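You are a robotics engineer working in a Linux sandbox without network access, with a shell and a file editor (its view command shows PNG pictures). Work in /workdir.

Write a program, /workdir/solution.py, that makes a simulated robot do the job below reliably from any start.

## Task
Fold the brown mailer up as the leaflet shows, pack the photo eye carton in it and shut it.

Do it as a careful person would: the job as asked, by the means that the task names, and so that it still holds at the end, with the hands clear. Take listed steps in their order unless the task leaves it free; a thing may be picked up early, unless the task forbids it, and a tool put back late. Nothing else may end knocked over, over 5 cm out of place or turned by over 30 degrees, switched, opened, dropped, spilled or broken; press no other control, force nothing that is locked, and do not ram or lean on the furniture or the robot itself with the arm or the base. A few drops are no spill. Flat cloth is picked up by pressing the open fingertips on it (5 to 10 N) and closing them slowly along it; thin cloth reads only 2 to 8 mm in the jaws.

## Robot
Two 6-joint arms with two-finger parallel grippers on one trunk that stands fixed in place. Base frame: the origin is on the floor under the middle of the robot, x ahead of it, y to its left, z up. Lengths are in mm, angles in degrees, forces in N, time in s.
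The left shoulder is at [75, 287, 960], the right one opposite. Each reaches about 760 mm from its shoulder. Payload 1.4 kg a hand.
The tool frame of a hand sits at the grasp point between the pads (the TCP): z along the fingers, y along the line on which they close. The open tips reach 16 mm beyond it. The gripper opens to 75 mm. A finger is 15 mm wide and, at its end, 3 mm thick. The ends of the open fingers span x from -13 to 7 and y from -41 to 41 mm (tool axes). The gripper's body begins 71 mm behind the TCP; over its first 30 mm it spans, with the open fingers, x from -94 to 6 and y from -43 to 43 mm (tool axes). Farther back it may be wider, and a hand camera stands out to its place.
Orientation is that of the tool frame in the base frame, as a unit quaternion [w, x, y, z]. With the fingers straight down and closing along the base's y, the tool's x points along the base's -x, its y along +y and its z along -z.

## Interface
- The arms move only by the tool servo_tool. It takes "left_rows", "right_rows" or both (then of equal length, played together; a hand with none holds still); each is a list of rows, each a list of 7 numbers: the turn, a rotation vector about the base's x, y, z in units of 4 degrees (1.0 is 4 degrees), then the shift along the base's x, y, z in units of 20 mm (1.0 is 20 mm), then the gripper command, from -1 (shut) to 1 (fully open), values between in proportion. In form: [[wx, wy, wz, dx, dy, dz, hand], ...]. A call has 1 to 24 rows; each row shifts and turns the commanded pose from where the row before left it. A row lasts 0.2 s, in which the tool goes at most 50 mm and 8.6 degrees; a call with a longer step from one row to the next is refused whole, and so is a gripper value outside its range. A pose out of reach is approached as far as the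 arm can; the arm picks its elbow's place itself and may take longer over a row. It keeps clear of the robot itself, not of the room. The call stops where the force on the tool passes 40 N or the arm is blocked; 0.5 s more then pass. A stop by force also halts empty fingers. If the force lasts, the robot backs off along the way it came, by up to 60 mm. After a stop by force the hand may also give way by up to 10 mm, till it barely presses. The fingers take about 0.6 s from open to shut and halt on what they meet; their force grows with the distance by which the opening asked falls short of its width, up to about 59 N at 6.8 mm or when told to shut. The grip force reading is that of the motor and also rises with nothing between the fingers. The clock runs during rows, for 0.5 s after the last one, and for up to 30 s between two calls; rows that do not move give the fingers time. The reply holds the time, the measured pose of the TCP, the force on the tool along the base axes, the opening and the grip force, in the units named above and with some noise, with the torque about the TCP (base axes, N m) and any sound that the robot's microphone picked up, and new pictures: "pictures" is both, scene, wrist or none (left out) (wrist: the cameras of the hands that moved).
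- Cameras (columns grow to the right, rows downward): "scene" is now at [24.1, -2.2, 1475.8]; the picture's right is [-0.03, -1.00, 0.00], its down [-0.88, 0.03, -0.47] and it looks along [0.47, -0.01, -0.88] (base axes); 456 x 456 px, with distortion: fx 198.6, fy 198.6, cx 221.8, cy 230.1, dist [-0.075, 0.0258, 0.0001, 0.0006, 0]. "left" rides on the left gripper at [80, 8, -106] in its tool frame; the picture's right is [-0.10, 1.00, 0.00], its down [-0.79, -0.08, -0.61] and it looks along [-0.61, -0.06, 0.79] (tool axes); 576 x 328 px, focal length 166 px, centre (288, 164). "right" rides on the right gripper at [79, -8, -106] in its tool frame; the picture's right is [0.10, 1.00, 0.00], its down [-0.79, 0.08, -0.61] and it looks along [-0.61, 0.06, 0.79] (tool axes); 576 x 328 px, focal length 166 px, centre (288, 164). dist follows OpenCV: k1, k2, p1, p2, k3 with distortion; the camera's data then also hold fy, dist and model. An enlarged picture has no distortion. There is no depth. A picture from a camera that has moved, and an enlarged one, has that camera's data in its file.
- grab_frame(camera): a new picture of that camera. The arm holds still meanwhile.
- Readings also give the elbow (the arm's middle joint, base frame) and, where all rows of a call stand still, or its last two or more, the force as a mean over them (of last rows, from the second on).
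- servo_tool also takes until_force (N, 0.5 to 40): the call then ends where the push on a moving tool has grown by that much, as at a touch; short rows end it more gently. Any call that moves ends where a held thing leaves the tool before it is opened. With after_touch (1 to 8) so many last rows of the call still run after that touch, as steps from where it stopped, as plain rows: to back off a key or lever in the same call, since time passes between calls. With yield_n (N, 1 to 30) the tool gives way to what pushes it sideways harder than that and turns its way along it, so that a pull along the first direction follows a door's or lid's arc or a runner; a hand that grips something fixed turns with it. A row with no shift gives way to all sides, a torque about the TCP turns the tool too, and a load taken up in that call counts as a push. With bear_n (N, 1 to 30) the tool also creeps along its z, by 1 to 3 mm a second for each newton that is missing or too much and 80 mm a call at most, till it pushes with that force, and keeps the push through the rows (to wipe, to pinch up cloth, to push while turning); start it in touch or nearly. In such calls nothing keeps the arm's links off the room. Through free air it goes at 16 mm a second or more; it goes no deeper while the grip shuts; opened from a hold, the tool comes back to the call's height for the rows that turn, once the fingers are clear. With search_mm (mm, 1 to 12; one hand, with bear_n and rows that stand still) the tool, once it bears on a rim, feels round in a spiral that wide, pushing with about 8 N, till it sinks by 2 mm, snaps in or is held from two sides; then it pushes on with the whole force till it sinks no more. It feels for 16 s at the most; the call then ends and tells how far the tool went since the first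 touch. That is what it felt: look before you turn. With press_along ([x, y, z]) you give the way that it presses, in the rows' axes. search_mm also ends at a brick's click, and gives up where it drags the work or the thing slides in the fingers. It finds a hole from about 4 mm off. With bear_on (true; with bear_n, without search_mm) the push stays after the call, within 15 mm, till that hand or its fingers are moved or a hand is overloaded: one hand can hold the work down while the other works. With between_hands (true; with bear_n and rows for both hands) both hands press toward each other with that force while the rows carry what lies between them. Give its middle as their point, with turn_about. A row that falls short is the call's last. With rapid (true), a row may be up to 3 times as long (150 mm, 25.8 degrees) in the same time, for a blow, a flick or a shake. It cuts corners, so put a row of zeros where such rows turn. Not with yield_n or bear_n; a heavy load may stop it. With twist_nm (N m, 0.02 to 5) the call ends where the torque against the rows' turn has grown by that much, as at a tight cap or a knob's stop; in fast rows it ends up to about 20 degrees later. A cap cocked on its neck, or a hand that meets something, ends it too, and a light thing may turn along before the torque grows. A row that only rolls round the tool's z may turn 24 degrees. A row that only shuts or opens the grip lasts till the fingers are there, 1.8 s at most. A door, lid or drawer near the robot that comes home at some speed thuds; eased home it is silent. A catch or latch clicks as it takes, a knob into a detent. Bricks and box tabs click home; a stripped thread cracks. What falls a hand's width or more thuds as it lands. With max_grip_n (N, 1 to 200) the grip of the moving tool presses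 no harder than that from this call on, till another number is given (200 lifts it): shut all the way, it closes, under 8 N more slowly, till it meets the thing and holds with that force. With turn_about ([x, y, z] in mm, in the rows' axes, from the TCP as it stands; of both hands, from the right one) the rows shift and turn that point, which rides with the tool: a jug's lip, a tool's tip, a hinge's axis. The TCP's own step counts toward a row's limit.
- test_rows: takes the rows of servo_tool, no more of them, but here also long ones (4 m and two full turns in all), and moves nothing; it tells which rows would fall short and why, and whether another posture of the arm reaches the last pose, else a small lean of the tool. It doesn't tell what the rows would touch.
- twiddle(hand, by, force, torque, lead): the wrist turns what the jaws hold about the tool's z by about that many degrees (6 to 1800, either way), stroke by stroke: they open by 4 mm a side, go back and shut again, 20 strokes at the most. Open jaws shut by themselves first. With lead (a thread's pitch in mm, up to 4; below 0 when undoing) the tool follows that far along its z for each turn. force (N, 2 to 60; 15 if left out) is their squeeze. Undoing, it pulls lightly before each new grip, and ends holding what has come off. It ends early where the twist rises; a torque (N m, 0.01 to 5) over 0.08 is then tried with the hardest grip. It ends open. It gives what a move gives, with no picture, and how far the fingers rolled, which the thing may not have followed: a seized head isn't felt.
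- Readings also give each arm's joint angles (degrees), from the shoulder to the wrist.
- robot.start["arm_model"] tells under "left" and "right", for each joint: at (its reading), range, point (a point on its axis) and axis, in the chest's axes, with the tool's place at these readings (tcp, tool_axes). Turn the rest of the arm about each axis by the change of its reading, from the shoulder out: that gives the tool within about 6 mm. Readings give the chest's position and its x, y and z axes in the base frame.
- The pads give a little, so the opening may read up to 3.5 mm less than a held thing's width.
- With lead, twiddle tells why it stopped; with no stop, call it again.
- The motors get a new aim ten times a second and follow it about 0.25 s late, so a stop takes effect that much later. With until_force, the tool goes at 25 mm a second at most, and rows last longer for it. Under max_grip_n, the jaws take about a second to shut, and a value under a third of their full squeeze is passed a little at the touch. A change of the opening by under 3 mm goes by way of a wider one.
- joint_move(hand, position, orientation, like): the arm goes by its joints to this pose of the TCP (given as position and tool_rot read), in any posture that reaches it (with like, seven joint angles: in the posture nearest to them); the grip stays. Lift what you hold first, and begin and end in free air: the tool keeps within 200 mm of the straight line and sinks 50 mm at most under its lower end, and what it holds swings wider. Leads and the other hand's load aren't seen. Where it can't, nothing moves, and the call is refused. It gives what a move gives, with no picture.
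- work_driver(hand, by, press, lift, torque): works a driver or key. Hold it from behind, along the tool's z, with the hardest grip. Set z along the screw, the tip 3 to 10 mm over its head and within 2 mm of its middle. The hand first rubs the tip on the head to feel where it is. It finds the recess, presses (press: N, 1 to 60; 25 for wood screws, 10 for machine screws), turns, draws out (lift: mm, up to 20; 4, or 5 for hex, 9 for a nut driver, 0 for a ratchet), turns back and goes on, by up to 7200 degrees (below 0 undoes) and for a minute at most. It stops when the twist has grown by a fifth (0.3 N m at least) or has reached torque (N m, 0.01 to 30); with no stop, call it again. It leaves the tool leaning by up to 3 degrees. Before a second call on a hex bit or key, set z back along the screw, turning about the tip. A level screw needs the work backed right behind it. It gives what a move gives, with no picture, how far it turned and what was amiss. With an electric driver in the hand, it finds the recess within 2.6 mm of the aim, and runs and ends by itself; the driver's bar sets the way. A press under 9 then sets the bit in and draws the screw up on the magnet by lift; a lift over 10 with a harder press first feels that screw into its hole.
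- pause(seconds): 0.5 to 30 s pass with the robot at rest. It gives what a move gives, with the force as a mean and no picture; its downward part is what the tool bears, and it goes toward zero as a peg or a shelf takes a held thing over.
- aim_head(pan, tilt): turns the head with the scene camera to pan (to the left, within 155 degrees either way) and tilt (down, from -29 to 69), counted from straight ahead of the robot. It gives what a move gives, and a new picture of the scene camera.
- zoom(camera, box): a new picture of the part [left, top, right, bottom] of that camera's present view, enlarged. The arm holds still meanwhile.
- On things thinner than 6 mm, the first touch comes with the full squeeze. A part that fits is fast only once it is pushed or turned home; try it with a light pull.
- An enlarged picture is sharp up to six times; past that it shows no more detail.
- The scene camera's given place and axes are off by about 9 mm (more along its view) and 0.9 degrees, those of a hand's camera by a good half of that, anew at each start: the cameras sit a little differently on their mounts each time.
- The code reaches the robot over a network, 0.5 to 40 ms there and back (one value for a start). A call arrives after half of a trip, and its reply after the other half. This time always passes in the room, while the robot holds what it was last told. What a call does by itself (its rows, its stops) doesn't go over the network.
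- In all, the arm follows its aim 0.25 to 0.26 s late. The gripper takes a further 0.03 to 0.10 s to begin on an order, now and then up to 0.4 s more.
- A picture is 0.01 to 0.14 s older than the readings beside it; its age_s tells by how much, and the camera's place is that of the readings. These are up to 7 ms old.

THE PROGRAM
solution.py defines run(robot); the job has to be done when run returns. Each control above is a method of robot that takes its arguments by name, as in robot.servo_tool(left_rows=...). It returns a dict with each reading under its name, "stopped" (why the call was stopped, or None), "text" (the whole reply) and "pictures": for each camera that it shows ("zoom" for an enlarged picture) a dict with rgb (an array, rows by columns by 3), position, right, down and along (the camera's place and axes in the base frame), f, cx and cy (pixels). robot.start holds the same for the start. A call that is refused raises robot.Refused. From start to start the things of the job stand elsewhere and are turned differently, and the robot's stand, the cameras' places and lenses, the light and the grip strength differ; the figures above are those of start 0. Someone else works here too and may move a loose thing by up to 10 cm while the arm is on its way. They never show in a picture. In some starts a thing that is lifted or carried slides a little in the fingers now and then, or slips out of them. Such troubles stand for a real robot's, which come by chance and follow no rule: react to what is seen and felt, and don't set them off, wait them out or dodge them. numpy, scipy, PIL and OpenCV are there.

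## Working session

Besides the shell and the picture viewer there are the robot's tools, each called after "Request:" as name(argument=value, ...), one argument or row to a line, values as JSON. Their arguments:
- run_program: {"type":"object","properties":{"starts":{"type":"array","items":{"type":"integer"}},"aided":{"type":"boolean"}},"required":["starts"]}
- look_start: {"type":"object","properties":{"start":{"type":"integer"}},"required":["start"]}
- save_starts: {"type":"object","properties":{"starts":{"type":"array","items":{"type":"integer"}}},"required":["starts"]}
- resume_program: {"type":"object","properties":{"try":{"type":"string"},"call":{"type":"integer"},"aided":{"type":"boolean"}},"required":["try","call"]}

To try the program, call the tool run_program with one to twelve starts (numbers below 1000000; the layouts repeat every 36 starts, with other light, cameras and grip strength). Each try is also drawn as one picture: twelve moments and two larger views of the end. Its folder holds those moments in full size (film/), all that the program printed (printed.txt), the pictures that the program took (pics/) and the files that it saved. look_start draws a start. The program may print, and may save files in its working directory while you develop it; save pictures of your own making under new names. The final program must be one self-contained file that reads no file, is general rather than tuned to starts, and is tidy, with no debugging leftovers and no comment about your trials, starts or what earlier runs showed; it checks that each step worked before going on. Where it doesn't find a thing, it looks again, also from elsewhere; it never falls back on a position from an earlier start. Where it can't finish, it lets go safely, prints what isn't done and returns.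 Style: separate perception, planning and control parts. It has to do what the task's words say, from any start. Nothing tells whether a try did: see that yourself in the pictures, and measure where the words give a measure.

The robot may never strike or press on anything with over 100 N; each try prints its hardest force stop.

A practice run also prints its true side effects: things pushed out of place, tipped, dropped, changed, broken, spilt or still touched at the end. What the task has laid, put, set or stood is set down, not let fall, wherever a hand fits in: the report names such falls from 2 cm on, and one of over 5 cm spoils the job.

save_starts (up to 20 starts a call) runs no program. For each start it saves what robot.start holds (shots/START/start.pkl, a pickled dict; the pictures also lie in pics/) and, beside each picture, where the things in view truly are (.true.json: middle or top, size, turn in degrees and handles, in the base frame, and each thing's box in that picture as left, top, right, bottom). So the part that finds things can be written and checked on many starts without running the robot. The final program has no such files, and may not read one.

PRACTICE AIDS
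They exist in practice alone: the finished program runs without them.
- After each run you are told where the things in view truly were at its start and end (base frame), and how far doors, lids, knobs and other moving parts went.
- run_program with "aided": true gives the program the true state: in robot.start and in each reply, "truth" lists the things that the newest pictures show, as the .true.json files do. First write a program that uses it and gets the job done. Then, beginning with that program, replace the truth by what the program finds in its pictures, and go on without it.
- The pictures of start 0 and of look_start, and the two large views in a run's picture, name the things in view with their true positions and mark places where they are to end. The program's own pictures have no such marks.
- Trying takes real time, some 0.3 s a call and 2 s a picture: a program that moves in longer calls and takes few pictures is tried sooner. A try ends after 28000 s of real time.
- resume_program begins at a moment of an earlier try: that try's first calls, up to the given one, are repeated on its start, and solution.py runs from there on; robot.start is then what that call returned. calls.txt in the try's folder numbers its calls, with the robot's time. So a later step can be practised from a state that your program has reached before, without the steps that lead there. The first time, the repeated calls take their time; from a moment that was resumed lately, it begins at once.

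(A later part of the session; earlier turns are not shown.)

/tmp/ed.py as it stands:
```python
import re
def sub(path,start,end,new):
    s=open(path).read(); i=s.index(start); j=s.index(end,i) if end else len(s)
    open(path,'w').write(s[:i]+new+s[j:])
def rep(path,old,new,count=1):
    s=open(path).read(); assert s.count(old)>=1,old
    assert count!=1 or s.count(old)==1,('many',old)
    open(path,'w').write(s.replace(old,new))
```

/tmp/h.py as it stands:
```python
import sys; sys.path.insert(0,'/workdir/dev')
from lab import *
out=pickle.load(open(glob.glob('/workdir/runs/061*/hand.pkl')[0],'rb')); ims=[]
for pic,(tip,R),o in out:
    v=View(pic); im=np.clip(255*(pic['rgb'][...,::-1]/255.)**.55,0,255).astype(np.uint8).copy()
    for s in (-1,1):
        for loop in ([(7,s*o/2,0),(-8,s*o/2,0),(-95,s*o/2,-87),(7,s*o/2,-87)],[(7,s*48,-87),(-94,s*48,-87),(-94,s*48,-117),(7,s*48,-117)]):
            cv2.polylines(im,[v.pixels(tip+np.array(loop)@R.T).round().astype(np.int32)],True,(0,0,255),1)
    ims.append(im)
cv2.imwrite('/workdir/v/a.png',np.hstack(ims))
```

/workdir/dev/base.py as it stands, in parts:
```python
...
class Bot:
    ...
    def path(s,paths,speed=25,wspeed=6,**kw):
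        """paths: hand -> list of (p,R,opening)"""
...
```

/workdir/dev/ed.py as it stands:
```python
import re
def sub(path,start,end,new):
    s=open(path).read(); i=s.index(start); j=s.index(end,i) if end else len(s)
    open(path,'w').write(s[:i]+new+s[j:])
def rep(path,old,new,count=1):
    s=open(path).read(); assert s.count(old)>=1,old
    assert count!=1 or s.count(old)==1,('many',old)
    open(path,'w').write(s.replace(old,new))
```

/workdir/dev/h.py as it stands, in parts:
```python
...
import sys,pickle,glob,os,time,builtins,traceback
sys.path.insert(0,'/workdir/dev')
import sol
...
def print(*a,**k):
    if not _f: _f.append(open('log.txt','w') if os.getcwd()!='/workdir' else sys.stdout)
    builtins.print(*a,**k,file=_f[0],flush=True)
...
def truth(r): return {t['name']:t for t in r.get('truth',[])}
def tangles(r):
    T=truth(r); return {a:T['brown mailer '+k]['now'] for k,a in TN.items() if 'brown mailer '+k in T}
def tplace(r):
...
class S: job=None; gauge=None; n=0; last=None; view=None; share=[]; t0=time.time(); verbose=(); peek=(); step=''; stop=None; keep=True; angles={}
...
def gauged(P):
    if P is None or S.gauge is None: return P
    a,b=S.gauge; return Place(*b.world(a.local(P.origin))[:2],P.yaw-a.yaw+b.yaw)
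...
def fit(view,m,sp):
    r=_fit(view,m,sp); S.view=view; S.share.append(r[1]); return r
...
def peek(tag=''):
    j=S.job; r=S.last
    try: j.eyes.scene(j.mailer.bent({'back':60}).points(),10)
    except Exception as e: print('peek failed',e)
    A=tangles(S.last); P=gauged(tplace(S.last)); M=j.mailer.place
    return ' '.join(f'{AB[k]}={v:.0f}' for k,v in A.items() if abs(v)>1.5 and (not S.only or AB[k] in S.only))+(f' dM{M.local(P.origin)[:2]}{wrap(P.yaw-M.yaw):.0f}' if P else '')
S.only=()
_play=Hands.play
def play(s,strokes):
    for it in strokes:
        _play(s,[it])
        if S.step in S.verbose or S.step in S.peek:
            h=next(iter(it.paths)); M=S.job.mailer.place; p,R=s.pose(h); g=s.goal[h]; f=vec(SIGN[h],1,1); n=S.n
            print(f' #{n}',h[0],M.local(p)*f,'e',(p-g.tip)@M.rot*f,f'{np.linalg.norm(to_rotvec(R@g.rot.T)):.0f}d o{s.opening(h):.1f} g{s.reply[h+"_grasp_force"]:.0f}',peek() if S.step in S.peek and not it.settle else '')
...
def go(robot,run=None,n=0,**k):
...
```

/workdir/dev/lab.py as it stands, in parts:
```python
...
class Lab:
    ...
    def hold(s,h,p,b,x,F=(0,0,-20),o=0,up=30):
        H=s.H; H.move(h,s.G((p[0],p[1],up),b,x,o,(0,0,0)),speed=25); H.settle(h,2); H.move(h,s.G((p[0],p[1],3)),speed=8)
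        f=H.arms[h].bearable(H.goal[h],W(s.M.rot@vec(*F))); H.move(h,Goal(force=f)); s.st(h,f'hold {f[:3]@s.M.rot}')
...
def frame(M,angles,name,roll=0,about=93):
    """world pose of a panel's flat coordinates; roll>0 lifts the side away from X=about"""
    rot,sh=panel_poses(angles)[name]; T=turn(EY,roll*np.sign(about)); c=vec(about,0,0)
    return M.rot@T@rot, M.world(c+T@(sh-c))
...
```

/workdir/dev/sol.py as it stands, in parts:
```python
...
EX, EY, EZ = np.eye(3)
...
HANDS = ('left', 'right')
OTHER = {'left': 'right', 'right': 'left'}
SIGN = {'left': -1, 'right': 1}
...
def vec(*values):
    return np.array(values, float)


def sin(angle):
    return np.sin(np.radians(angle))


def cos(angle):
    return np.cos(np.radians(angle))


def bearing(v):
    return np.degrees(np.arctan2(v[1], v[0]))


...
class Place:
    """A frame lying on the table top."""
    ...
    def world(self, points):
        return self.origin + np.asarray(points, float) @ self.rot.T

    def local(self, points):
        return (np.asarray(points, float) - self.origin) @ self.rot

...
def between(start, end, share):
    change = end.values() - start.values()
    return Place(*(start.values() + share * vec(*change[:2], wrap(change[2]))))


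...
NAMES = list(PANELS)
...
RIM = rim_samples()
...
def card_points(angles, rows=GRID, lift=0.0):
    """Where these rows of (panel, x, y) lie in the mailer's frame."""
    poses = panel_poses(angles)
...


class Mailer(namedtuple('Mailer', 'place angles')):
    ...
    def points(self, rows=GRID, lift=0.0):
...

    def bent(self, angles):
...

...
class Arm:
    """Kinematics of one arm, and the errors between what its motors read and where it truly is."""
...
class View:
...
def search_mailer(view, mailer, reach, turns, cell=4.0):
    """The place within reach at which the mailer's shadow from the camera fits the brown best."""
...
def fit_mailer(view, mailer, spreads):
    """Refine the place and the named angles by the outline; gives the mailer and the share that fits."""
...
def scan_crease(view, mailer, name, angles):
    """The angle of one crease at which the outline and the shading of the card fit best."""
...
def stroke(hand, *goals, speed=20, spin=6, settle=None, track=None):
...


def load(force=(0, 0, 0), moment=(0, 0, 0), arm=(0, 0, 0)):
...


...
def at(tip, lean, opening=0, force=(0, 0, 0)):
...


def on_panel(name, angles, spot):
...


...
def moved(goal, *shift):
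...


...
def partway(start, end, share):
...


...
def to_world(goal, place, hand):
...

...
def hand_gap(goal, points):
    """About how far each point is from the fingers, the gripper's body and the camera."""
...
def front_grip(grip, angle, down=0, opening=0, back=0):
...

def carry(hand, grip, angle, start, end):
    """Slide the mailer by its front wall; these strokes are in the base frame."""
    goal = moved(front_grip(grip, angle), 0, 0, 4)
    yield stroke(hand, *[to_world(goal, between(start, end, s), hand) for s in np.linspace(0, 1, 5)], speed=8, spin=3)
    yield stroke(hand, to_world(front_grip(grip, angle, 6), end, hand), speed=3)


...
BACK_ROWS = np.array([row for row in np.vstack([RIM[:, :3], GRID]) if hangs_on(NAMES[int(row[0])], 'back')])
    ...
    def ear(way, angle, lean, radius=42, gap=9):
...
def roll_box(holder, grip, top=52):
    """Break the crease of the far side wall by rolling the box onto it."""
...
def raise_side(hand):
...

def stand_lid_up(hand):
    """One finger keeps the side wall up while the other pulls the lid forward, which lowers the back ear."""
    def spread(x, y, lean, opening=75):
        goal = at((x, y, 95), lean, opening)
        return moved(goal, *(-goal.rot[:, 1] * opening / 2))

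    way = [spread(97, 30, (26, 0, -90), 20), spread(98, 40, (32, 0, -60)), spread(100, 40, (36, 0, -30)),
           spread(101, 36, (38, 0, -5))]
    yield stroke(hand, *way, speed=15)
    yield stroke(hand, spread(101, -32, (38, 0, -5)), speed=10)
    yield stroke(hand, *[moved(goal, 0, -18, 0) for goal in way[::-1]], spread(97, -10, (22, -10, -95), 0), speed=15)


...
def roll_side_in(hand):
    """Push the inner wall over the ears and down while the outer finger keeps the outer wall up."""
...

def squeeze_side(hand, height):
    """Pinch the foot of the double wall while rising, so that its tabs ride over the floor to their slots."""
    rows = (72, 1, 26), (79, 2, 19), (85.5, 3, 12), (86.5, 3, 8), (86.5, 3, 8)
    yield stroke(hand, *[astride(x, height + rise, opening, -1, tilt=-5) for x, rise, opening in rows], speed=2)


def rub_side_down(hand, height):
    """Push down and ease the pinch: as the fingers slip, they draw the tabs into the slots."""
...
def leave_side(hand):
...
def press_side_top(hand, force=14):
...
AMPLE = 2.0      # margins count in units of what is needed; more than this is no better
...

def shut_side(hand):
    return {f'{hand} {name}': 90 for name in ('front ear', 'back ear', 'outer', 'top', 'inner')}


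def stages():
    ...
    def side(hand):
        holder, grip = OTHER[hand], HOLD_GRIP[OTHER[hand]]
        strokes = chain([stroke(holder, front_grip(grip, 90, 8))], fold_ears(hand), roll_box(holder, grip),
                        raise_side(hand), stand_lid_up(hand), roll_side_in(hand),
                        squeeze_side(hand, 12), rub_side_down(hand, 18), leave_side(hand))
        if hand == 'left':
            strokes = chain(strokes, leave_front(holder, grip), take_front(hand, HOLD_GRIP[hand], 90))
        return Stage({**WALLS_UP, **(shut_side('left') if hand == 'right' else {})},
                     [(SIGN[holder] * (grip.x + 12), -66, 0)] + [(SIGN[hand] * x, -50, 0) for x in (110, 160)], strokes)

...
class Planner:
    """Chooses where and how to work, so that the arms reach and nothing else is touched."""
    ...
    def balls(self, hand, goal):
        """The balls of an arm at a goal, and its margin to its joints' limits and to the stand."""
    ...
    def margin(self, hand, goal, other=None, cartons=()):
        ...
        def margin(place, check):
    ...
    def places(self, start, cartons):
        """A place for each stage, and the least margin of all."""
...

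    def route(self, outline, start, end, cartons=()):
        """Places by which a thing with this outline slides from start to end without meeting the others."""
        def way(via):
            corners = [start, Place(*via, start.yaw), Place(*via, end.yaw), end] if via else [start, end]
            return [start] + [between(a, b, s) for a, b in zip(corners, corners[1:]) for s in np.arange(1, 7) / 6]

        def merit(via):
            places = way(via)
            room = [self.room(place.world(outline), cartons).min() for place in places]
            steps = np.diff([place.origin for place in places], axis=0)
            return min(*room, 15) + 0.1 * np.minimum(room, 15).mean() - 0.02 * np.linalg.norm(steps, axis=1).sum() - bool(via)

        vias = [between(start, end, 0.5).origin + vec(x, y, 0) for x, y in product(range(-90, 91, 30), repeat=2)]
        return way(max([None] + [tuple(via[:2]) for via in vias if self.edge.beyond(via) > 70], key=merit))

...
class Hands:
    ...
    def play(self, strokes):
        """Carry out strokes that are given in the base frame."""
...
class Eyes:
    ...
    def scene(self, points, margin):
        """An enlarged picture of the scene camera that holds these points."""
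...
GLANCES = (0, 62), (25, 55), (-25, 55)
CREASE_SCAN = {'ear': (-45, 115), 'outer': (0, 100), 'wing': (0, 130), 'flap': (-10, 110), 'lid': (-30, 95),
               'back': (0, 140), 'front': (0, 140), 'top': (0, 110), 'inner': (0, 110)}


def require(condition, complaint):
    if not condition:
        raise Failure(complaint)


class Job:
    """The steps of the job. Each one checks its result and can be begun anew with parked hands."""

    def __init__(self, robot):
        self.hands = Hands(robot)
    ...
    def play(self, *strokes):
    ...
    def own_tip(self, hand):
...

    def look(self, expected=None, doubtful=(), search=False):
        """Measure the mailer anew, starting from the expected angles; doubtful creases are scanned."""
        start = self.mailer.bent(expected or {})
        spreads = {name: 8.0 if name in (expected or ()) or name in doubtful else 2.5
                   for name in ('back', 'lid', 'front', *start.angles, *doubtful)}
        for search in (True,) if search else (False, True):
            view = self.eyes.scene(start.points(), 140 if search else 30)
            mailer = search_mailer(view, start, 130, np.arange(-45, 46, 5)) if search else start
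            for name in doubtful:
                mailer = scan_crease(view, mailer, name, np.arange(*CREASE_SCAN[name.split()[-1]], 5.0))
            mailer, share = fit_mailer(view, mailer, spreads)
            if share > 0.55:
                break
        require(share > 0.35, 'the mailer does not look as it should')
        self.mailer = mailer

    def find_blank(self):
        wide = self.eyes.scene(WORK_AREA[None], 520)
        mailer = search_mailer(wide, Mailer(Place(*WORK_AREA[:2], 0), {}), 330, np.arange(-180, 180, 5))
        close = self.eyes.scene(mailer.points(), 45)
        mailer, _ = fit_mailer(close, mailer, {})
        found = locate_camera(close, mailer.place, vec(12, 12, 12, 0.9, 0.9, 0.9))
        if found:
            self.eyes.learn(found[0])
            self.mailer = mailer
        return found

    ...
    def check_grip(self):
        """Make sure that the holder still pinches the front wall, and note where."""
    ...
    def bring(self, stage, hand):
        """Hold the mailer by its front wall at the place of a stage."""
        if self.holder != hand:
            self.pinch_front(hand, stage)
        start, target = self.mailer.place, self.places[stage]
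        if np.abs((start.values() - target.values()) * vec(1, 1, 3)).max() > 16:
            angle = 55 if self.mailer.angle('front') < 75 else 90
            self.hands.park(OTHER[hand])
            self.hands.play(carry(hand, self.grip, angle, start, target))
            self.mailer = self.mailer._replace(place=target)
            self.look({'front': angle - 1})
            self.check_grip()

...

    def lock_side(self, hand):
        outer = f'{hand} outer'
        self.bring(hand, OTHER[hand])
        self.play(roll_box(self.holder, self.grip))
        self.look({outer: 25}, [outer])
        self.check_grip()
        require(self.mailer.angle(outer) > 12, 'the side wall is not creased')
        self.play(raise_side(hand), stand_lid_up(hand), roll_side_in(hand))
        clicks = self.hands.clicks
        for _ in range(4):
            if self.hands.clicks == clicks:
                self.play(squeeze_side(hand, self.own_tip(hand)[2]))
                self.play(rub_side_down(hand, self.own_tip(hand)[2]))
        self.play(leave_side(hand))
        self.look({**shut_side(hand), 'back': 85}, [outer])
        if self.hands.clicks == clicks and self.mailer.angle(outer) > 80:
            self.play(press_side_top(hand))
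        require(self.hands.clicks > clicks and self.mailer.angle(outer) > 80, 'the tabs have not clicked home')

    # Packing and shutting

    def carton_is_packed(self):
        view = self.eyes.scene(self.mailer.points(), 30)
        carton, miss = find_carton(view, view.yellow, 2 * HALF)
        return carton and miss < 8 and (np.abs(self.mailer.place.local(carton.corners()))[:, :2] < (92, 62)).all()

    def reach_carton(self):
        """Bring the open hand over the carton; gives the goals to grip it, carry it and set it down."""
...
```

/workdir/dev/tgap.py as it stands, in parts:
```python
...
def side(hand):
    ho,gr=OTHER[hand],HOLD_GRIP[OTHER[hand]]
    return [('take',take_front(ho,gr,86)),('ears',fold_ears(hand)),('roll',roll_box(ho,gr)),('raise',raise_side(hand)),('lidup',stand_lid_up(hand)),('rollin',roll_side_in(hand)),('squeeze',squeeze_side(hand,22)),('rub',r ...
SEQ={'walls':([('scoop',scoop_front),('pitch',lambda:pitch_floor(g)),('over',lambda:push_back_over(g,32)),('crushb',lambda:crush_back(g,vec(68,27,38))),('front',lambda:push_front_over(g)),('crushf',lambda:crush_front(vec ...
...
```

```bash
cd /workdir && cat > /tmp/e1.py <<'E'
import sys; sys.path.insert(0,'/workdir/dev')
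from ed import *
rep('dev/h.py',"""    A=tangles(S.last); P=gauged(tplace(S.last)); M=j.mailer.place
""","""    A=tangles(S.last); P=gauged(tplace(S.last)); M=j.mailer.place; T=truth(S.last)
    w=[T['brown mailer '+k]['centre'] for k in ('tuck flap','lid','right lid wing','left lid wing') if 'brown mailer '+k in T]
    if 'back' not in A and w and P: c=tplace(S.last).local(w[0]); A['back']=bearing((c[1]-56.5,c[2]-1.5))
""")
rep('dev/h.py',"""    for it in strokes:
        _play(s,[it])""","""    if S.fine and S.step in S.peek: strokes=[it._replace(paths={h:[g]}) for it in strokes for h,gs in it.paths.items() for g in gs]
    for it in strokes:
        _play(s,[it])""")
rep('dev/h.py',"S.only=()","S.only=(); S.fine=False")
E
python3 /tmp/e1.py; cat > solution.py <<'E'
import sys; sys.path.insert(0,'/workdir/dev')
from h import *
import sol
_s=sol.stand_lid_up
def slu(hand):
    S.fine=True
    return _s(hand)
def prep(j): pass
def lock(self,hand):
    outer=f'{hand} outer'
    self.play(roll_box(self.holder, self.grip)); self.look({outer: 25}, [outer]); self.check_grip()
    self.play(raise_side(hand)); S.peek=('lock_side_l',); S.fine=True
    self.play(stand_lid_up(hand)); raise Halt
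Job.lock_side=lock
def run(robot):
    go(robot,'108_start6',209,tries=1,only=('Lo','B','F','lid','Lw'),stop='tuck_ears_r')
E
```

```text
(no output)
```

Request:
resume_program(
  try="runs/108_start6",
  call=209,
  aided=true,
)

```text
start 6: the program ran to its end; ended at 419 s after 28 calls; force stops 0; side effects: mailer front is still touched; mailer left inner is still touched; picture: runs/110_start6/film.png
truly, at the start (base frame, mm): brown mailer middle [499.0, 119.0, 731.0], turned 18.0 degrees; photo eye carton middle [634.0, -73.0, 743.0], turned -117.0 degrees; brown mailer inside top [498.0, 122.0, 733.0], turned 18.0 degrees; brown mailer left back ear middle [365.0, 161.0, 731.0], turned to 0.0 degrees (shut 90.0, open 0.0); brown mailer left inner wall middle [329.0, 63.0, 731.0], turned to 0.0 degrees (shut 90.0, open 0.0); brown mailer left wall top middle [357.0, 72.0, 731.0], turned to 0.0 degrees (shut 90.0, open 0.0); brown mailer left outer wall middle [385.0, 81.0, 731.0], turned to -0.0 degrees (shut 90.0, open 0.0); brown mailer left lid wing middle [352.0, 245.0, 731.0], turned to 0.0 degrees (shut 90.0, open 0.0); brown mailer back wall middle [474.0, 198.0, 731.0], turned to -0.0 degrees (shut 90.0, open 0.0); brown mailer left front ear middle [416.0, 5.0, 731.0], turned to -0.0 degrees (shut 90.0, open 0.0); brown mailer lid middle [448.0, 275.0, 731.0], turned to -0.0 degrees (shut 90.0, open 0.0); brown mailer tuck flap middle [424.0, 349.0, 731.0], turned to -0.0 degrees (shut 90.0, open 0.0); brown mailer front wall middle [525.0, 40.0, 731.0], turned to 0.0 degrees (shut 90.0, open 0.0); brown mailer right lid wing middle [544.0, 307.0, 731.0], turned to 0.0 degrees (shut 90.0, open 0.0); brown mailer right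 back ear middle [583.0, 232.0, 731.0], turned to 0.0 degrees (shut 90.0, open 0.0); brown mailer right outer wall middle [613.0, 156.0, 731.0], turned to -0.0 degrees (shut 90.0, open 0.0)
truly, at the end (base frame, mm): brown mailer middle [448.0, 12.0, 731.0], turned -60.0 degrees; photo eye carton middle [638.0, -77.0, 743.0], turned -120.0 degrees; brown mailer inside top [452.0, 14.0, 733.0], turned -60.0 degrees; brown mailer left inner wall middle [400.0, 95.0, 817.0], turned to 2.8 degrees (shut 90.0, open 0.0); brown mailer right front ear middle [452.0, -118.0, 756.0], turned to -10.3 degrees (shut 90.0, open 0.0); brown mailer left wall top middle [399.0, 96.0, 788.0], turned to 3.3 degrees (shut 90.0, open 0.0); brown mailer front wall middle [398.0, -17.0, 758.0], turned to 87.3 degrees (shut 90.0, open 0.0); brown mailer right outer wall middle [508.0, -92.0, 732.0], turned to 0.2 degrees (shut 90.0, open 0.0); brown mailer left outer wall middle [400.0, 94.0, 758.0], turned to 85.6 degrees (shut 90.0, open 0.0); brown mailer left front ear middle [374.0, 73.0, 758.0], turned to 89.0 degrees (shut 90.0, open 0.0); brown mailer left lid wing middle [462.0, 137.0, 839.0], turned to 0.8 degrees (shut 90.0, open 0.0); brown mailer left back ear middle [434.0, 108.0, 761.0], turned to 88.5 degrees (shut 90.0, open 0.0); brown mailer right wall top middle [523.0, -118.0, 732.0], turned to 0.3 degrees (shut 90.0, open 0.0); brown mailer right inner wall middle [538.0, -143.0, 732.0], turned to 0.1 degrees (shut 90.0, open 0.0); brown mailer right back ear middle [563.0, -54.0, 755.0], turned to -12.8 degrees (shut 90.0, open 0.0); brown mailer lid middle [513.0, 49.0, 838.0], turned to 0.4 degrees (shut 90.0, open 0.0)
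truly, parts that move: brown mailer left back ear turns from 90 (shut) to 0 (open) degrees: 0 at the start, 0 to 89.2 on the way, 88.5 at the end; brown mailer left inner wall turns from 90 (shut) to 0 (open) degrees: 0 at the start, 0 to 4.2 on the way, 2.8 at the end; brown mailer left wall top turns from 90 (shut) to 0 (open) degrees: 0 at the start, 0 to 5.2 on the way, 3.3 at the end; brown mailer left outer wall turns from 90 (shut) to 0 (open) degrees: -0 at the start, -0 to 86.6 on the way, 85.6 at the end; brown mailer left lid wing turns from 90 (shut) to 0 (open) degrees: 0 at the start, 0 to 1.4 on the way, 0.8 at the end; brown mailer back wall turns from 90 (shut) to 0 (open) degrees: -0 at the start, -0 to 81.2 on the way, 81.2 at the end; brown mailer left front ear turns from 90 (shut) to 0 (open) degrees: -0 at the start, -0 to 89.3 on the way, 89 at the end; brown mailer lid turns from 90 (shut) to 0 (open) degrees: -0 at the start, -0 to 0.7 on the way, 0.4 at the end
```

```bash
cd /workdir && D=$(ls -d runs/*|tail -1); cat $D/log.txt;  python3 tools/mont.py /tmp/a.png 4 0.8 $(ls $D/pics/*zoom.png | tail -8)
```

```text
== #209 lock_side_l t0
#212 look lock 0.73 err[-0.2  0.3]-0.2 mv[ 5. -4.]-0 Lo21/?
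 #218 l [113.9  27.5  85.8] e [ 7.9 -2.5 -4.8] 2d o20.1 g0 Lo=83 F=87 B=73 dM[0.4 0.3]0
 #220 l [130.1  59.3  74.5] e [ 4.6  0.6 -3.3] 2d o74.6 g0 Lo=85 F=87 B=72 dM[0.4 0.3]0
 #222 l [120.6  69.4  76.8] e [ 5.4 -3.1 -7.1] 2d o74.6 g0 Lo=84 F=87 B=72 dM[0.4 0.3]0
 #224 l [107.5  72.4  90. ] e [ 3.9 -0.9 -3. ] 2d o74.6 g0 Lo=84 F=87 B=72 dM[0.4 0.3]0
 #226 l [108.8  11.4  90.1] e [ 5.3  6.  -2.9] 1d o74.4 g0 Lo=84 F=92 B=96 dM[-0.1 -0.3]0
 #228 l [109.6  56.1  89.4] e [ 6.   0.8 -3.6] 1d o74.5 g0 Lo=84 F=87 B=88 dM[ 0.1 -0.1]0
 #230 l [120.1  54.1  77.8] e [ 5.  -0.3 -6.2] 1d o74.5 g0 Lo=85 F=87 B=87 dM[ 0.1 -0.1]0
 #232 l [130.8  41.5  75. ] e [ 5.3  0.7 -2.8] 1d o74.5 g0 Lo=85 F=87 B=81 dM[ 0.1 -0.2]0
 #234 l [112.   13.4  85.6] e [ 6.   1.4 -5. ] 1d o20.2 g0 Lo=85 F=88 B=81 dM[ 0.1 -0.1]0
 #236 l [100.5 -15.9  92.6] e [ 3.5 -5.9 -2.4] 2d o0.0 g38 Lo=86 F=87 B=80 dM[ 0.1 -0.5]0
== #237 halted
calls 237 real 41s cpu 2s sim 419s
```

View /tmp/a.png

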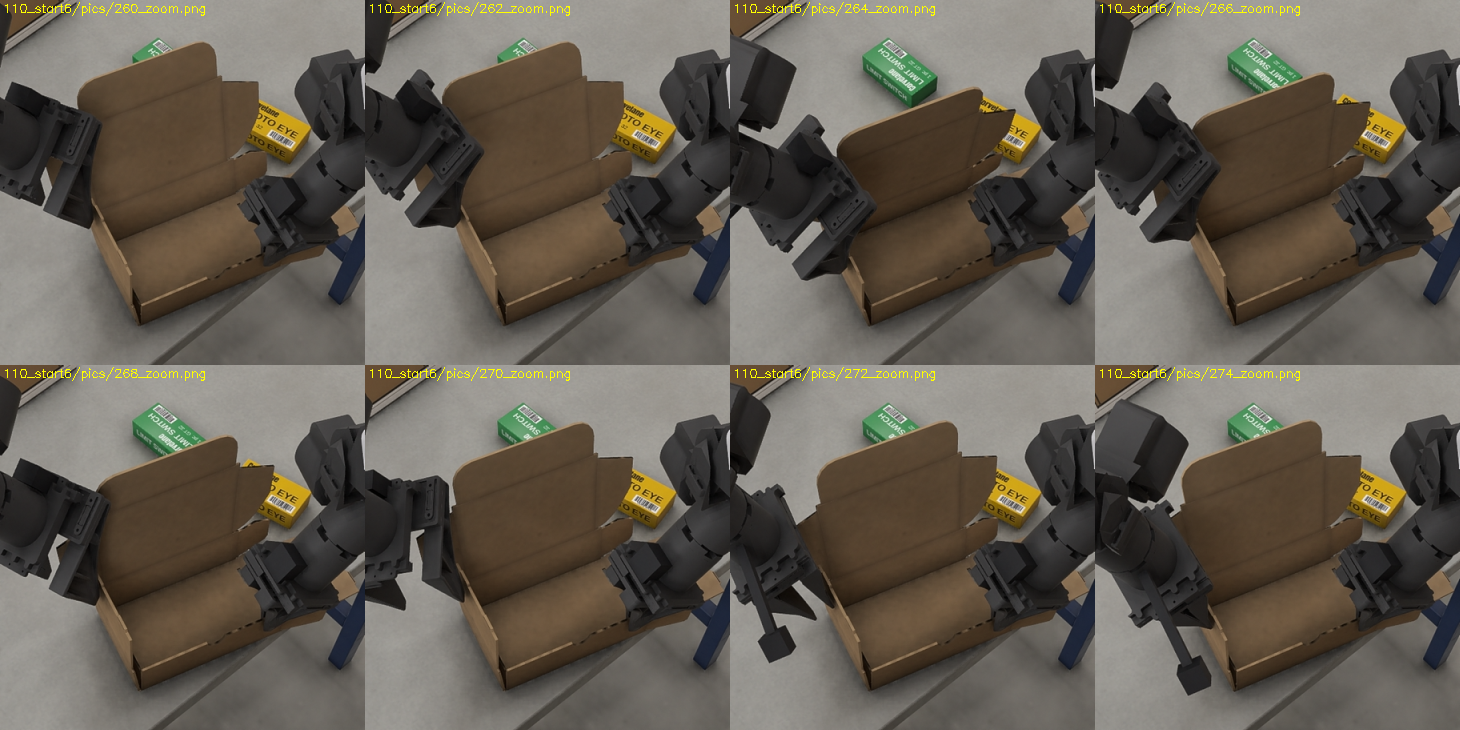

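```bash
cd /workdir && cat > /tmp/t1.py <<'E'
import sys,pickle; sys.path.insert(0,'/workdir/dev')
from sol import *
np.set_printoptions(precision=0,suppress=True,linewidth=200)
def spread(x, y, lean, opening=75):
    goal = at((x, y, 95), lean, opening)
    return moved(goal, *(-goal.rot[:, 1] * opening / 2))
arms={h:Arm(h,(60,-300*SIGN[h],960)) for h in HANDS}; P=Planner(arms,None,None,[])
rows=np.array([r for r in BACK_ROWS if NAMES[int(r[0])] in('lid','flap','right wing','left wing')])
pts=card_points({'back':87},rows)
def show(way):
    out=[]
    for a,b in zip(way,way[1:]):
        gs=[partway(a,b,s) for s in (.25,.5,.75,1)]
        bl=[]
        for h,pl in(('left',Place(440,10,-60)),('left',Place(386,-97,-78)),('right',Place(386,168,-96))):
            W=pl.world(pts)
            bl.append(min((cdist(c[:14],W).min(1)-r[:14]).min() for c,r,_ in (P.balls(h,to_world(g,pl,h)) for g in gs)))
        out.append(f'{vec(*[hand_gap(g,pts).min() for g in gs])}b{min(bl):.0f}')
    print(*out)
way = [spread(97, 30, (26, 0, -90), 20), spread(98, 40, (32, 0, -60)), spread(100, 40, (36, 0, -30)), spread(101, 36, (38, 0, -5))]
rest=[g for it in roll_side_in('right') for g in it.paths['right']]
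show([moved(g,0,-18,0) for g in way[::-1]]+[spread(97, -10, (22, -10, -95), 0)])
show([spread(101,18,(38,0,-5)),spread(100,15,(36,0,-30)),spread(100,-15,(36,-5,-40)),spread(98,-15,(30,-10,-75),30),spread(97, -14, (22, -14, -92), 0)])
show([spread(97, -14, (22, -14, -92), 0)]+rest)
show([g for it in chain(squeeze_side('right',23),rub_side_down('right',25),leave_side('right')) for g in it.paths['right']][3:])
E
python3 /tmp/t1.py
```

```text
[18. 17. 12. 11.]b43 [ 9.  5.  1. -2.]b42 [-6. -7. -7. -6.]b40 [ 0.  7. 14. 15.]b43
[18. 17. 15. 14.]b43 [16. 14.  9.  7.]b43 [ 8. 12. 18. 19.]b52 [17. 17. 16. 16.]b62
[12.  9.  9.  9.]b50 [9. 8. 8. 8.]b44 [7. 7. 8. 7.]b43 [6. 5. 5. 3.]b34 [3. 5. 3. 2.]b31 [4. 2. 2. 3.]b21 [3. 2. 1. 1.]b14 [1. 1. 1. 2.]b11
[1. 1. 1. 1.]b11 [1. 1. 2. 3.]b10 [3. 3. 3. 3.]b10 [3. 3. 3. 3.]b10 [3. 3. 3. 3.]b10 [3. 3. 3. 3.]b10 [3. 3. 3. 3.]b10 [2. 1. 1. 2.]b10 [1. 1. 2. 2.]b10 [3. 5. 4. 3.]b18 [ 7. 30. 52. 67.]b56
```

```bash
cd /workdir && sed -n 84,236p src/d_see.py
```

```text
    grid = np.asarray(pixels, np.float32).reshape(len(pixels), -1, 2)
    values = cv2.remap(image.astype(np.float32), grid, None, cv2.INTER_LINEAR, borderMode=cv2.BORDER_REPLICATE)
    return values.reshape(pixels.shape[:-1])


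def painted(shape, polygons):
    mask = np.zeros(shape, np.uint8)
    for polygon in polygons:
        cv2.fillPoly(mask, [np.round(16 * np.clip(polygon, -9e3, 9e3)).astype(np.int32)], 1, shift=4)
    return mask > 0


def peak(response, steps, reach):
    """Offset and height of the best response in each row, favouring the near ones."""
    best = np.argmax(response * (1 - 0.5 * (steps / reach) ** 2), 1).clip(1, len(steps) - 2)
    before, at, after = (response[np.arange(len(best)), best + k] for k in (-1, 0, 1))
    fine = np.clip(0.5 * (before - after) / np.minimum(before - 2 * at + after, -1e-6), -1, 1)
    return steps[best] + (steps[1] - steps[0]) * fine, at


def robust_step(misfit, values, centre, spread, scale, share):
    """One reweighted Gauss-Newton step; gives the new values and their information matrix."""
    residual = misfit(values)
    slope = np.array([(misfit(values + 0.01 * e) - residual) / 0.01 for e in np.eye(len(values))]).T
    weight = share / (1 + (residual / scale) ** 2) ** 2 / scale**2
    information = slope.T @ (weight[:, None] * slope) + np.diag(spread**-2.0)
    pull = slope.T @ (weight * residual) + (values - centre) / spread**2
    return values - np.linalg.solve(information, pull), information


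def card_ends(view, pixels, normals, reach):
    """How far along each normal the card ends, and whether it is seen to end at all."""
    steps = np.arange(-reach - 1, reach + 1.01, 0.5)
    line = pixels[:, None] + steps[:, None] * normals[:, None]
    chroma = sample(view.chroma, line)
    drop, steps, line = chroma[:, :-4] - chroma[:, 4:], steps[2:-2], line[:, 2:-2]
    drop[sample(view.hidden | view.brown, line + 3 * normals[:, None]) > 0.1] = 0
    drop[sample(view.brown, line - 2 * normals[:, None]) < 0.5] = 0
    offset, height = peak(drop, steps, reach)
    return offset, view.inside(pixels) & (height > 0.04) & (sample(view.hidden, pixels) < 0.5)


def locate_camera(view, place, spread):
    """Correct a view's pose by the outline of the flat blank; gives the change and its covariance."""
    rim = RIM[RIM[:, 5] < 0]
    points = place.world(np.c_[rim[:, 1:3], np.full(len(rim), 2 * HALF)])
    outward = np.c_[rim[:, 3:5], np.zeros(len(rim))] @ place.rot.T
    change = np.zeros(6)
    for reach in (30, 24, 16, 10, 6, 4, 2.5, 2, 2)[0 if spread[3] > 2 else 4:]:
        pixels = view.pixels(points, change)
        along = unit(view.pixels(points + 0.5 * np.cross(EZ, outward), change) - pixels)
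        normals = view.pixels(points + 0.5 * outward, change) - pixels
        normals = unit(normals - along * (normals * along).sum(1, keepdims=True))
        offset, found = card_ends(view, pixels, normals, reach)
        found &= view.depth(points) > 30
        if found.sum() < 40:
            return None

        def misfit(values):
            return ((view.pixels(points, values) - pixels) * normals).sum(1)[found] - offset[found]

        for _ in range(3):
            change, information = robust_step(misfit, change, 0, spread, reach / 4, 0.25 if reach < 5 else 0.05)
    if (np.abs(misfit(change)) < 0.7).sum() < 110:
        return None
    view.nudge(change)
    return change, np.linalg.inv(information)


def card_faces(mailer):
    """The outlines of both faces of all panels, in the base frame."""
    poses = panel_poses(mailer.angles)
    return [mailer.place.world(np.c_[panel.outline, np.full(len(panel.outline), lift)] @ poses[name][0].T
                               + poses[name][1]) for name, panel in PANELS.items() for lift in (-HALF, HALF)]


def search_mailer(view, mailer, reach, turns, cell=4.0):
    """The place within reach at which the mailer's shadow from the camera fits the brown best."""
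    half, wide = 72, 72 + int(reach / cell)
    steps = np.arange(-wide, wide + 1) * cell
    chart = np.stack([*np.meshgrid(steps, steps), np.zeros((len(steps),) * 2)], -1) + mailer.place.origin
    pixels = view.pixels(chart)
    brown = sample(view.brown, pixels) * view.inside(pixels)
    plain = sample(~(view.brown | view.hidden | grown(view.yellow, 15)), pixels) * view.inside(pixels)
    best = -np.inf, mailer.place
    for yaw in mailer.place.yaw + turns:
        trial = mailer._replace(place=Place(*mailer.place.origin[:2], yaw))
        shadow = painted((2 * half + 1,) * 2, [(view.cast(face) - trial.place.origin)[:, :2] / cell + half
                                               for face in card_faces(trial)])
        score = cv2.matchTemplate((brown - plain).astype(np.float32), shadow.astype(np.float32), cv2.TM_CCORR)
        _, top, _, (column, row) = cv2.minMaxLoc(score)
        if top > best[0]:
            best = top, Place(*chart[row + half, column + half, :2], yaw)
    return mailer._replace(place=best[1])


def card_edges(view, mailer, rim=RIM):
    """The edges of the card that the camera can see: rows of RIM, their lifts, pixels and normals."""
    rows, lifts = np.vstack([rim, rim]), np.repeat([-HALF, HALF], len(rim))
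    points = mailer.points(rows, lifts)
    pixels = view.pixels(points)
    along = unit(view.pixels(mailer.points(rows[:, :3] + rows[:, [5, 4, 3]] * vec(0, -0.5, 0.5), lifts)) - pixels)
    normals = along[:, ::-1] * vec(1, -1)
    middles = view.pixels(mailer.points(rows[:, :3] - rows[:, [5, 3, 4]] * vec(0, 1, 1)))
    normals *= np.where(((pixels - middles) * normals).sum(1) < 0, -1, 1)[:, None]
    seen = view.inside(pixels) & (sample(view.hidden, pixels) < 0.5)
    return rows[seen], lifts[seen], pixels[seen], normals[seen]


def fit_mailer(view, mailer, spreads):
    """Refine the place and the named angles by the outline; gives the mailer and the share that fits."""
    names = list(spreads)
    start = np.r_[mailer.place.values(), [mailer.angles.get(name, 0) for name in names]]
    values, spread = start, vec(8, 8, 5, *spreads.values())

    def posed(values):
        return Mailer(Place(*values[:3]), {**mailer.angles, **dict(zip(names, values[3:]))})

    for reach in (18, 14, 10, 7, 4, 3, 2.5):
        rows, lifts, pixels, normals = card_edges(view, posed(values))
        cover = painted(view.light.shape, [view.pixels(face) for face in card_faces(posed(values))])
        outer = sample(cover, pixels + 1.8 * normals) < 0.3
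        if outer.sum() < 20:
            return mailer, 0.0
        rows, lifts, pixels, normals = rows[outer], lifts[outer], pixels[outer], normals[outer]
        offset, found = card_ends(view, pixels, normals, reach)

        def misfit(values):
            return ((view.pixels(posed(values).points(rows, lifts)) - pixels) * normals).sum(1)[found] - offset[found]

        for _ in range(2):
            values, _ = robust_step(misfit, values, start, spread, reach / 3, 0.1)
    return posed(values), (np.abs(misfit(values)) < 1.5).sum() / len(found)


def unshaded(view, mailer, points):
    """Which of these points no panel hides from the camera."""
    eye, points, seen = mailer.place.local(view.position), mailer.place.local(points), np.ones(len(points), bool)
    for index, (rot, shift) in enumerate(panel_poses(mailer.angles).values()):
        start, ends = (eye - shift) @ rot, (points - shift) @ rot
        share = start[2] / (start[2] - ends[:, 2] + 1e-9)
        cells = np.clip(start[:2] + share[:, None] * (ends - start)[:, :2] + 280, 0, 559).astype(int)
        seen &= (share < 0) | (share > 0.998) | (PANEL_CHART[cells[:, 1], cells[:, 0]] != index)
    return seen


PANEL_CHART = sum((index + 1) * ndimage.binary_erosion(painted((560, 560), [np.array(panel.outline) + 280]))
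                  for index, panel in enumerate(PANELS.values())) - 1


def scan_crease(view, mailer, name, angles):
    """The angle of one crease at which the outline and the shading of the card fit best."""
    evidence = view.brown * 1.0 - ~(view.brown | view.hidden | grown(view.yellow, 15))
```

```bash
cd /workdir && sed -n 236,262p src/d_see.py; ls runs/*/looks.pkl | wc -l; ls dev
```

```text
    evidence = view.brown * 1.0 - ~(view.brown | view.hidden | grown(view.yellow, 15))
    shade = np.log(cv2.GaussianBlur(view.light, (0, 0), 1.2) + 0.05)
    moving = [index for index, other in enumerate(NAMES) if hangs_on(other, name)]

    def merit(angle):
        trial = mailer.bent({name: angle})
        rows, lifts, pixels, normals = card_edges(view, trial, RIM[np.isin(RIM[:, 0], moving)])
        area = evidence[painted(evidence.shape, [view.pixels(face) for face in card_faces(trial)])].sum()
        if len(rows) == 0:
            return area
        seen = unshaded(view, trial, trial.points(rows, lifts))
        step = np.abs(sample(shade, pixels + 2 * normals) - sample(shade, pixels - 2 * normals))
        return area + 12 * (np.minimum(step / 0.15, 1) - 0.45)[seen].sum()

    return mailer.bent({name: max(angles, key=merit)})


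def table_chart(view, middle, normal, across, along):
    """Points of the table in rows across a normal, and their pixels."""
    points = middle + across[:, None, None] * normal + along[:, None] * np.cross(normal, EZ)
    return points, view.pixels(points)


def find_edge(view, place):
    """The table's near edge, where its bright top ends above its dark side."""
    covered = grown(view.brown | view.yellow | shrunk(view.hidden, 25), 7)
    middle, across, best = place.origin + vec(70, -70, 0), np.arange(-340.0, -40), (0, None)
21
__pycache__
base.py
card.py
ctl.py
dry.py
ed.py
h.py
job.py
job_092.py
lab.py
opt.py
scan.py
sol.py
sol_old.py
tdrag.py
tgap.py
tpack.py
tpack2.py
vis.py
why.py
```

```bash
cd /workdir && cat > /tmp/e1.py <<'E'
import sys; sys.path.insert(0,'/workdir/dev')
from ed import *
sub('src/e_strokes.py','def stand_lid_up(hand):','def squeeze_side','''def by_finger(tip, lean, opening=75, finger=-1):
    """The goal at which one of the open fingers has its tip here."""
    goal = at(tip, lean, opening)
    return moved(goal, *(finger * goal.rot[:, 1] * opening / 2))


def stand_lid_up(hand):
    """One finger keeps the side wall up while the other pulls the lid forward, which lowers the back ear."""
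    def way(*rows):
        return [by_finger((x, y, 95), lean, opening) for x, y, lean, opening in rows]

    yield stroke(hand, *way((97, 30, (26, 0, -90), 20), (98, 40, (32, 0, -60), 75), (100, 40, (36, 0, -30), 75),
                            (101, 36, (38, 0, -5), 75)), speed=15)
    yield stroke(hand, *way((101, -32, (38, 0, -5), 75)), speed=10)
    yield stroke(hand, *way((101, 18, (38, 0, -5), 75), (100, 15, (36, 0, -30), 75), (100, -15, (36, -5, -40), 75),
                            (98, -15, (30, -10, -75), 30), (97, -16, (22, -14, -92), 0)), speed=15)


def astride(x, z, opening, down=0.0, inward=0.0, tilt=0, y=-6):
    """The fingers on both sides of a side wall, the inner one at x."""
    return at((x + opening / 2, y, z), (tilt, -17, -90), opening, (-inward, 0, -down))


def bend_side_in(hand):
    """Push the inner wall over the ears, and get astride it."""
    def over(angle, lean):
        return at((93 - 36 * sin(angle) + 5 * cos(angle), -16, 54.5 + 36 * cos(angle) + 5 * sin(angle)), lean)

    yield stroke(hand, over(25, (15, -15, -92)), over(50, (8, -17, -90)), over(70, (0, -17, -90)), speed=8)
    yield stroke(hand, astride(56, 68, 42, 2, 2, y=-12), astride(47, 58, 50, 2, y=-10), speed=6)


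def regain_side(hand):
    """Raise a side wall that has sprung open again, and get astride it."""
    def outside(angle, tilt, opening=60):
        return by_finger(on_panel('right outer', {'right outer': angle}, (131, -12, -4)), (tilt, -17, -90), opening, 1)

    start = outside(48, 45)
    yield stroke(hand, moved(start, 70, 0, 70), moved(start, 25, 0, 0), speed=25, settle=2)
    yield stroke(hand, start, outside(72, 42), outside(90, 35), outside(90, 15, 55), speed=7)


def roll_side_in(hand):
    """Push the inner wall down while the outer finger keeps the outer wall up."""
    yield stroke(hand, astride(48, 42, 49, 2, y=-8), astride(56, 28, 41, 1.5, tilt=-2), speed=5)
    yield stroke(hand, astride(65, 20, 33, 1, tilt=-4), speed=4)


''')
rep('src/e_strokes.py','''def carry(hand, grip, angle, start, end):
    """Slide the mailer by its front wall; these strokes are in the base frame."""
    goal = moved(front_grip(grip, angle), 0, 0, 4)
    yield stroke(hand, *[to_world(goal, between(start, end, s), hand) for s in np.linspace(0, 1, 5)], speed=8, spin=3)
    yield stroke(hand, to_world(front_grip(grip, angle, 6), end, hand), speed=3)
''','''def carry(hand, hold, route):
    """Slide the mailer by its front wall; these strokes are in the base frame."""
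    yield stroke(hand, *[to_world(moved(hold, 0, 0, 4), place, hand) for place in route], speed=8, spin=3)
    yield stroke(hand, to_world(hold._replace(force=load(-6 * EZ)), route[-1], hand), speed=3)
''')
rep('src/f_places.py','stand_lid_up(hand), roll_side_in(hand),','stand_lid_up(hand), bend_side_in(hand), roll_side_in(hand),')
rep('src/f_places.py','def route(self, outline, start, end, cartons=()):','def route(self, outline, start, end, cartons=(), hand=None, hold=None):')
rep('src/f_places.py','''            return min(*room, 15) + 0.1 * np.minimum(room, 15).mean() - 0.02 * np.linalg.norm(steps, axis=1).sum() - bool(via)
''','''            reach = min(self.margin(hand, to_world(hold, place, hand)) for place in places[::6]) if hand else AMPLE
            return (min(*room, 15, 30 * reach) + 0.1 * np.minimum(room, 15).mean()
                    - 0.02 * np.linalg.norm(steps, axis=1).sum() - bool(via))
''')
rep('src/f_places.py','''def shut_side(hand):
    return {f'{hand} {name}': 90 for name in ('front ear', 'back ear', 'outer', 'top', 'inner')}
''','''def side_angles(hand, locked=True):
    """The creases of a side when it is locked, or when it has been rolled in and has sprung open."""
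    return {f'{hand} {name}': 90 if locked else angle
            for name, angle in (('front ear', 81), ('back ear', 81), ('outer', 50), ('top', 43), ('inner', 62))}
''')
rep('src/f_places.py','shut_side(','side_angles(',0)
rep('src/h_job.py','''            self.hands.play(carry(hand, self.grip, angle, start, target))
''','''            hold = front_grip(self.grip, angle)
            outline = card_points(self.mailer.angles, RIM[::4])
            self.hands.play(carry(hand, hold, self.planner.route(outline, start, target, [self.carton], hand, hold)))
''')
sub('src/h_job.py','    def lock_side(','    # Packing and','''    def lock_side(self, hand):
        outer, clicks = f'{hand} outer', self.hands.clicks
        self.bring(hand, OTHER[hand])
        if self.mailer.angle(outer) < 12:
            self.play(roll_box(self.holder, self.grip))
            self.look({outer: 21}, [outer])
            self.check_grip()
            require(self.mailer.angle(outer) > 12, 'the side wall is not creased')
        if self.mailer.angle(f'{hand} inner') < 30:
            self.play(raise_side(hand), stand_lid_up(hand), bend_side_in(hand))
        else:
            self.play(regain_side(hand))
        self.mailer = self.mailer.bent(side_angles(hand, locked=False))
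        self.play(roll_side_in(hand))
        for _ in range(4):
            if self.hands.clicks == clicks:
                self.play(squeeze_side(hand, self.own_tip(hand)[2]))
                self.play(rub_side_down(hand, self.own_tip(hand)[2]))
        self.play(leave_side(hand))
        self.look({**side_angles(hand, self.hands.clicks > clicks), 'back': 85}, [outer])
        if self.hands.clicks == clicks and self.mailer.angle(outer) > 80:
            self.play(press_side_top(hand))
            self.look(side_angles(hand, self.hands.clicks > clicks), [outer])
        require(self.hands.clicks > clicks and self.mailer.angle(outer) > 80, 'the tabs have not clicked home')

''')
sub('src/h_job.py','    def look(','    def find_blank','''    def look(self, expected=None, doubtful=(), search=False):
        """Measure the mailer anew, starting from the expected angles; doubtful creases are scanned."""
        start, changed = self.mailer.bent(expected or {}), tuple(expected or ())
        fits = [] if search else [measure_mailer(self.eyes.scene(start.points(), 30), start, changed, doubtful)]
        if search or fits[0][1] < 0.55:
            start = search_mailer(self.eyes.scene(start.points(), 140), start, 130, np.arange(-45, 46, 5))
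            view = self.eyes.scene(start.points(), 30)
            fits.append(measure_mailer(view, start, changed, doubtful))
            if fits[-1][1] < 0.65:
                mailer, share = measure_mailer(view, start, changed, (*LOOSE_CREASES, *doubtful))
                fits.append((mailer, share - 0.05))
        mailer, share = max(fits, key=lambda fit: fit[1])
        require(share > 0.35, 'the mailer does not look as it should')
        self.mailer = mailer

''')
sub('src/h_job.py','CREASE_SCAN =','\n\ndef require',"LOOSE_CREASES = 'back', 'front', 'left outer', 'right outer'\n")
rep('src/d_see.py','''def table_chart(''','''CREASE_SCAN = {'ear': (-45, 115), 'outer': (0, 100), 'wing': (0, 130), 'flap': (-10, 110), 'lid': (-30, 95),
               'back': (0, 140), 'front': (0, 140)}


def measure_mailer(view, mailer, changed, doubtful):
    """Scan the doubtful creases, then fit the whole; gives the mailer and the share that fits."""
    for name in doubtful:
        mailer = scan_crease(view, mailer, name, np.arange(*CREASE_SCAN[name.split()[-1]], 5.0))
    return fit_mailer(view, mailer, {name: 8.0 if name in (*changed, *doubtful) else 2.5
                                     for name in ('back', 'lid', 'front', *mailer.angles)})


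def table_chart(''')
rep('dev/tgap.py',"('rollin',roll_side_in(hand))","('rollin',chain(bend_side_in(hand),roll_side_in(hand)))")
E
python3 /tmp/e1.py && python3 build.py && python3 - <<'E'
import sys; sys.path.insert(0,'/workdir/dev')
from sol import *
np.set_printoptions(precision=0,suppress=True,linewidth=200)
for it in regain_side('right'):
    for g in it.paths['right']: print(g.tip+g.rot[:,1]*g.opening/2,g.tip-g.rot[:,1]*g.opening/2)
E
cat > solution.py <<'E'
import sys; sys.path.insert(0,'/workdir/dev')
from h import *
def prep(j): j.mailer=j.mailer.bent(side_angles('left',False))
def run(robot):
    go(robot,'108_start6',209,tries=1,only=('Lo','Lt','Li','B','F','LB'),stop='tuck_ears_r')
E
tail -7 runs/108_start6/calls.txt
```

```text
2187 lines
[148. -17. 139.] [191. -12.  97.]
[103. -17.  69.] [146. -12.  27.]
[ 78. -17.  69.] [121. -12.  27.]
[ 63. -17.  76.] [109. -12.  36.]
[ 47. -17.  73.] [ 97. -12.  40.]
[ 44. -14.  53.] [ 97. -12.  40.]
237 447.6 s servo_tool
238 447.7 s zoom
239 448.0 s zoom
240 450.4 s servo_tool
241 452.8 s servo_tool
242 456.0 s servo_tool
243 460.1 s servo_tool
```

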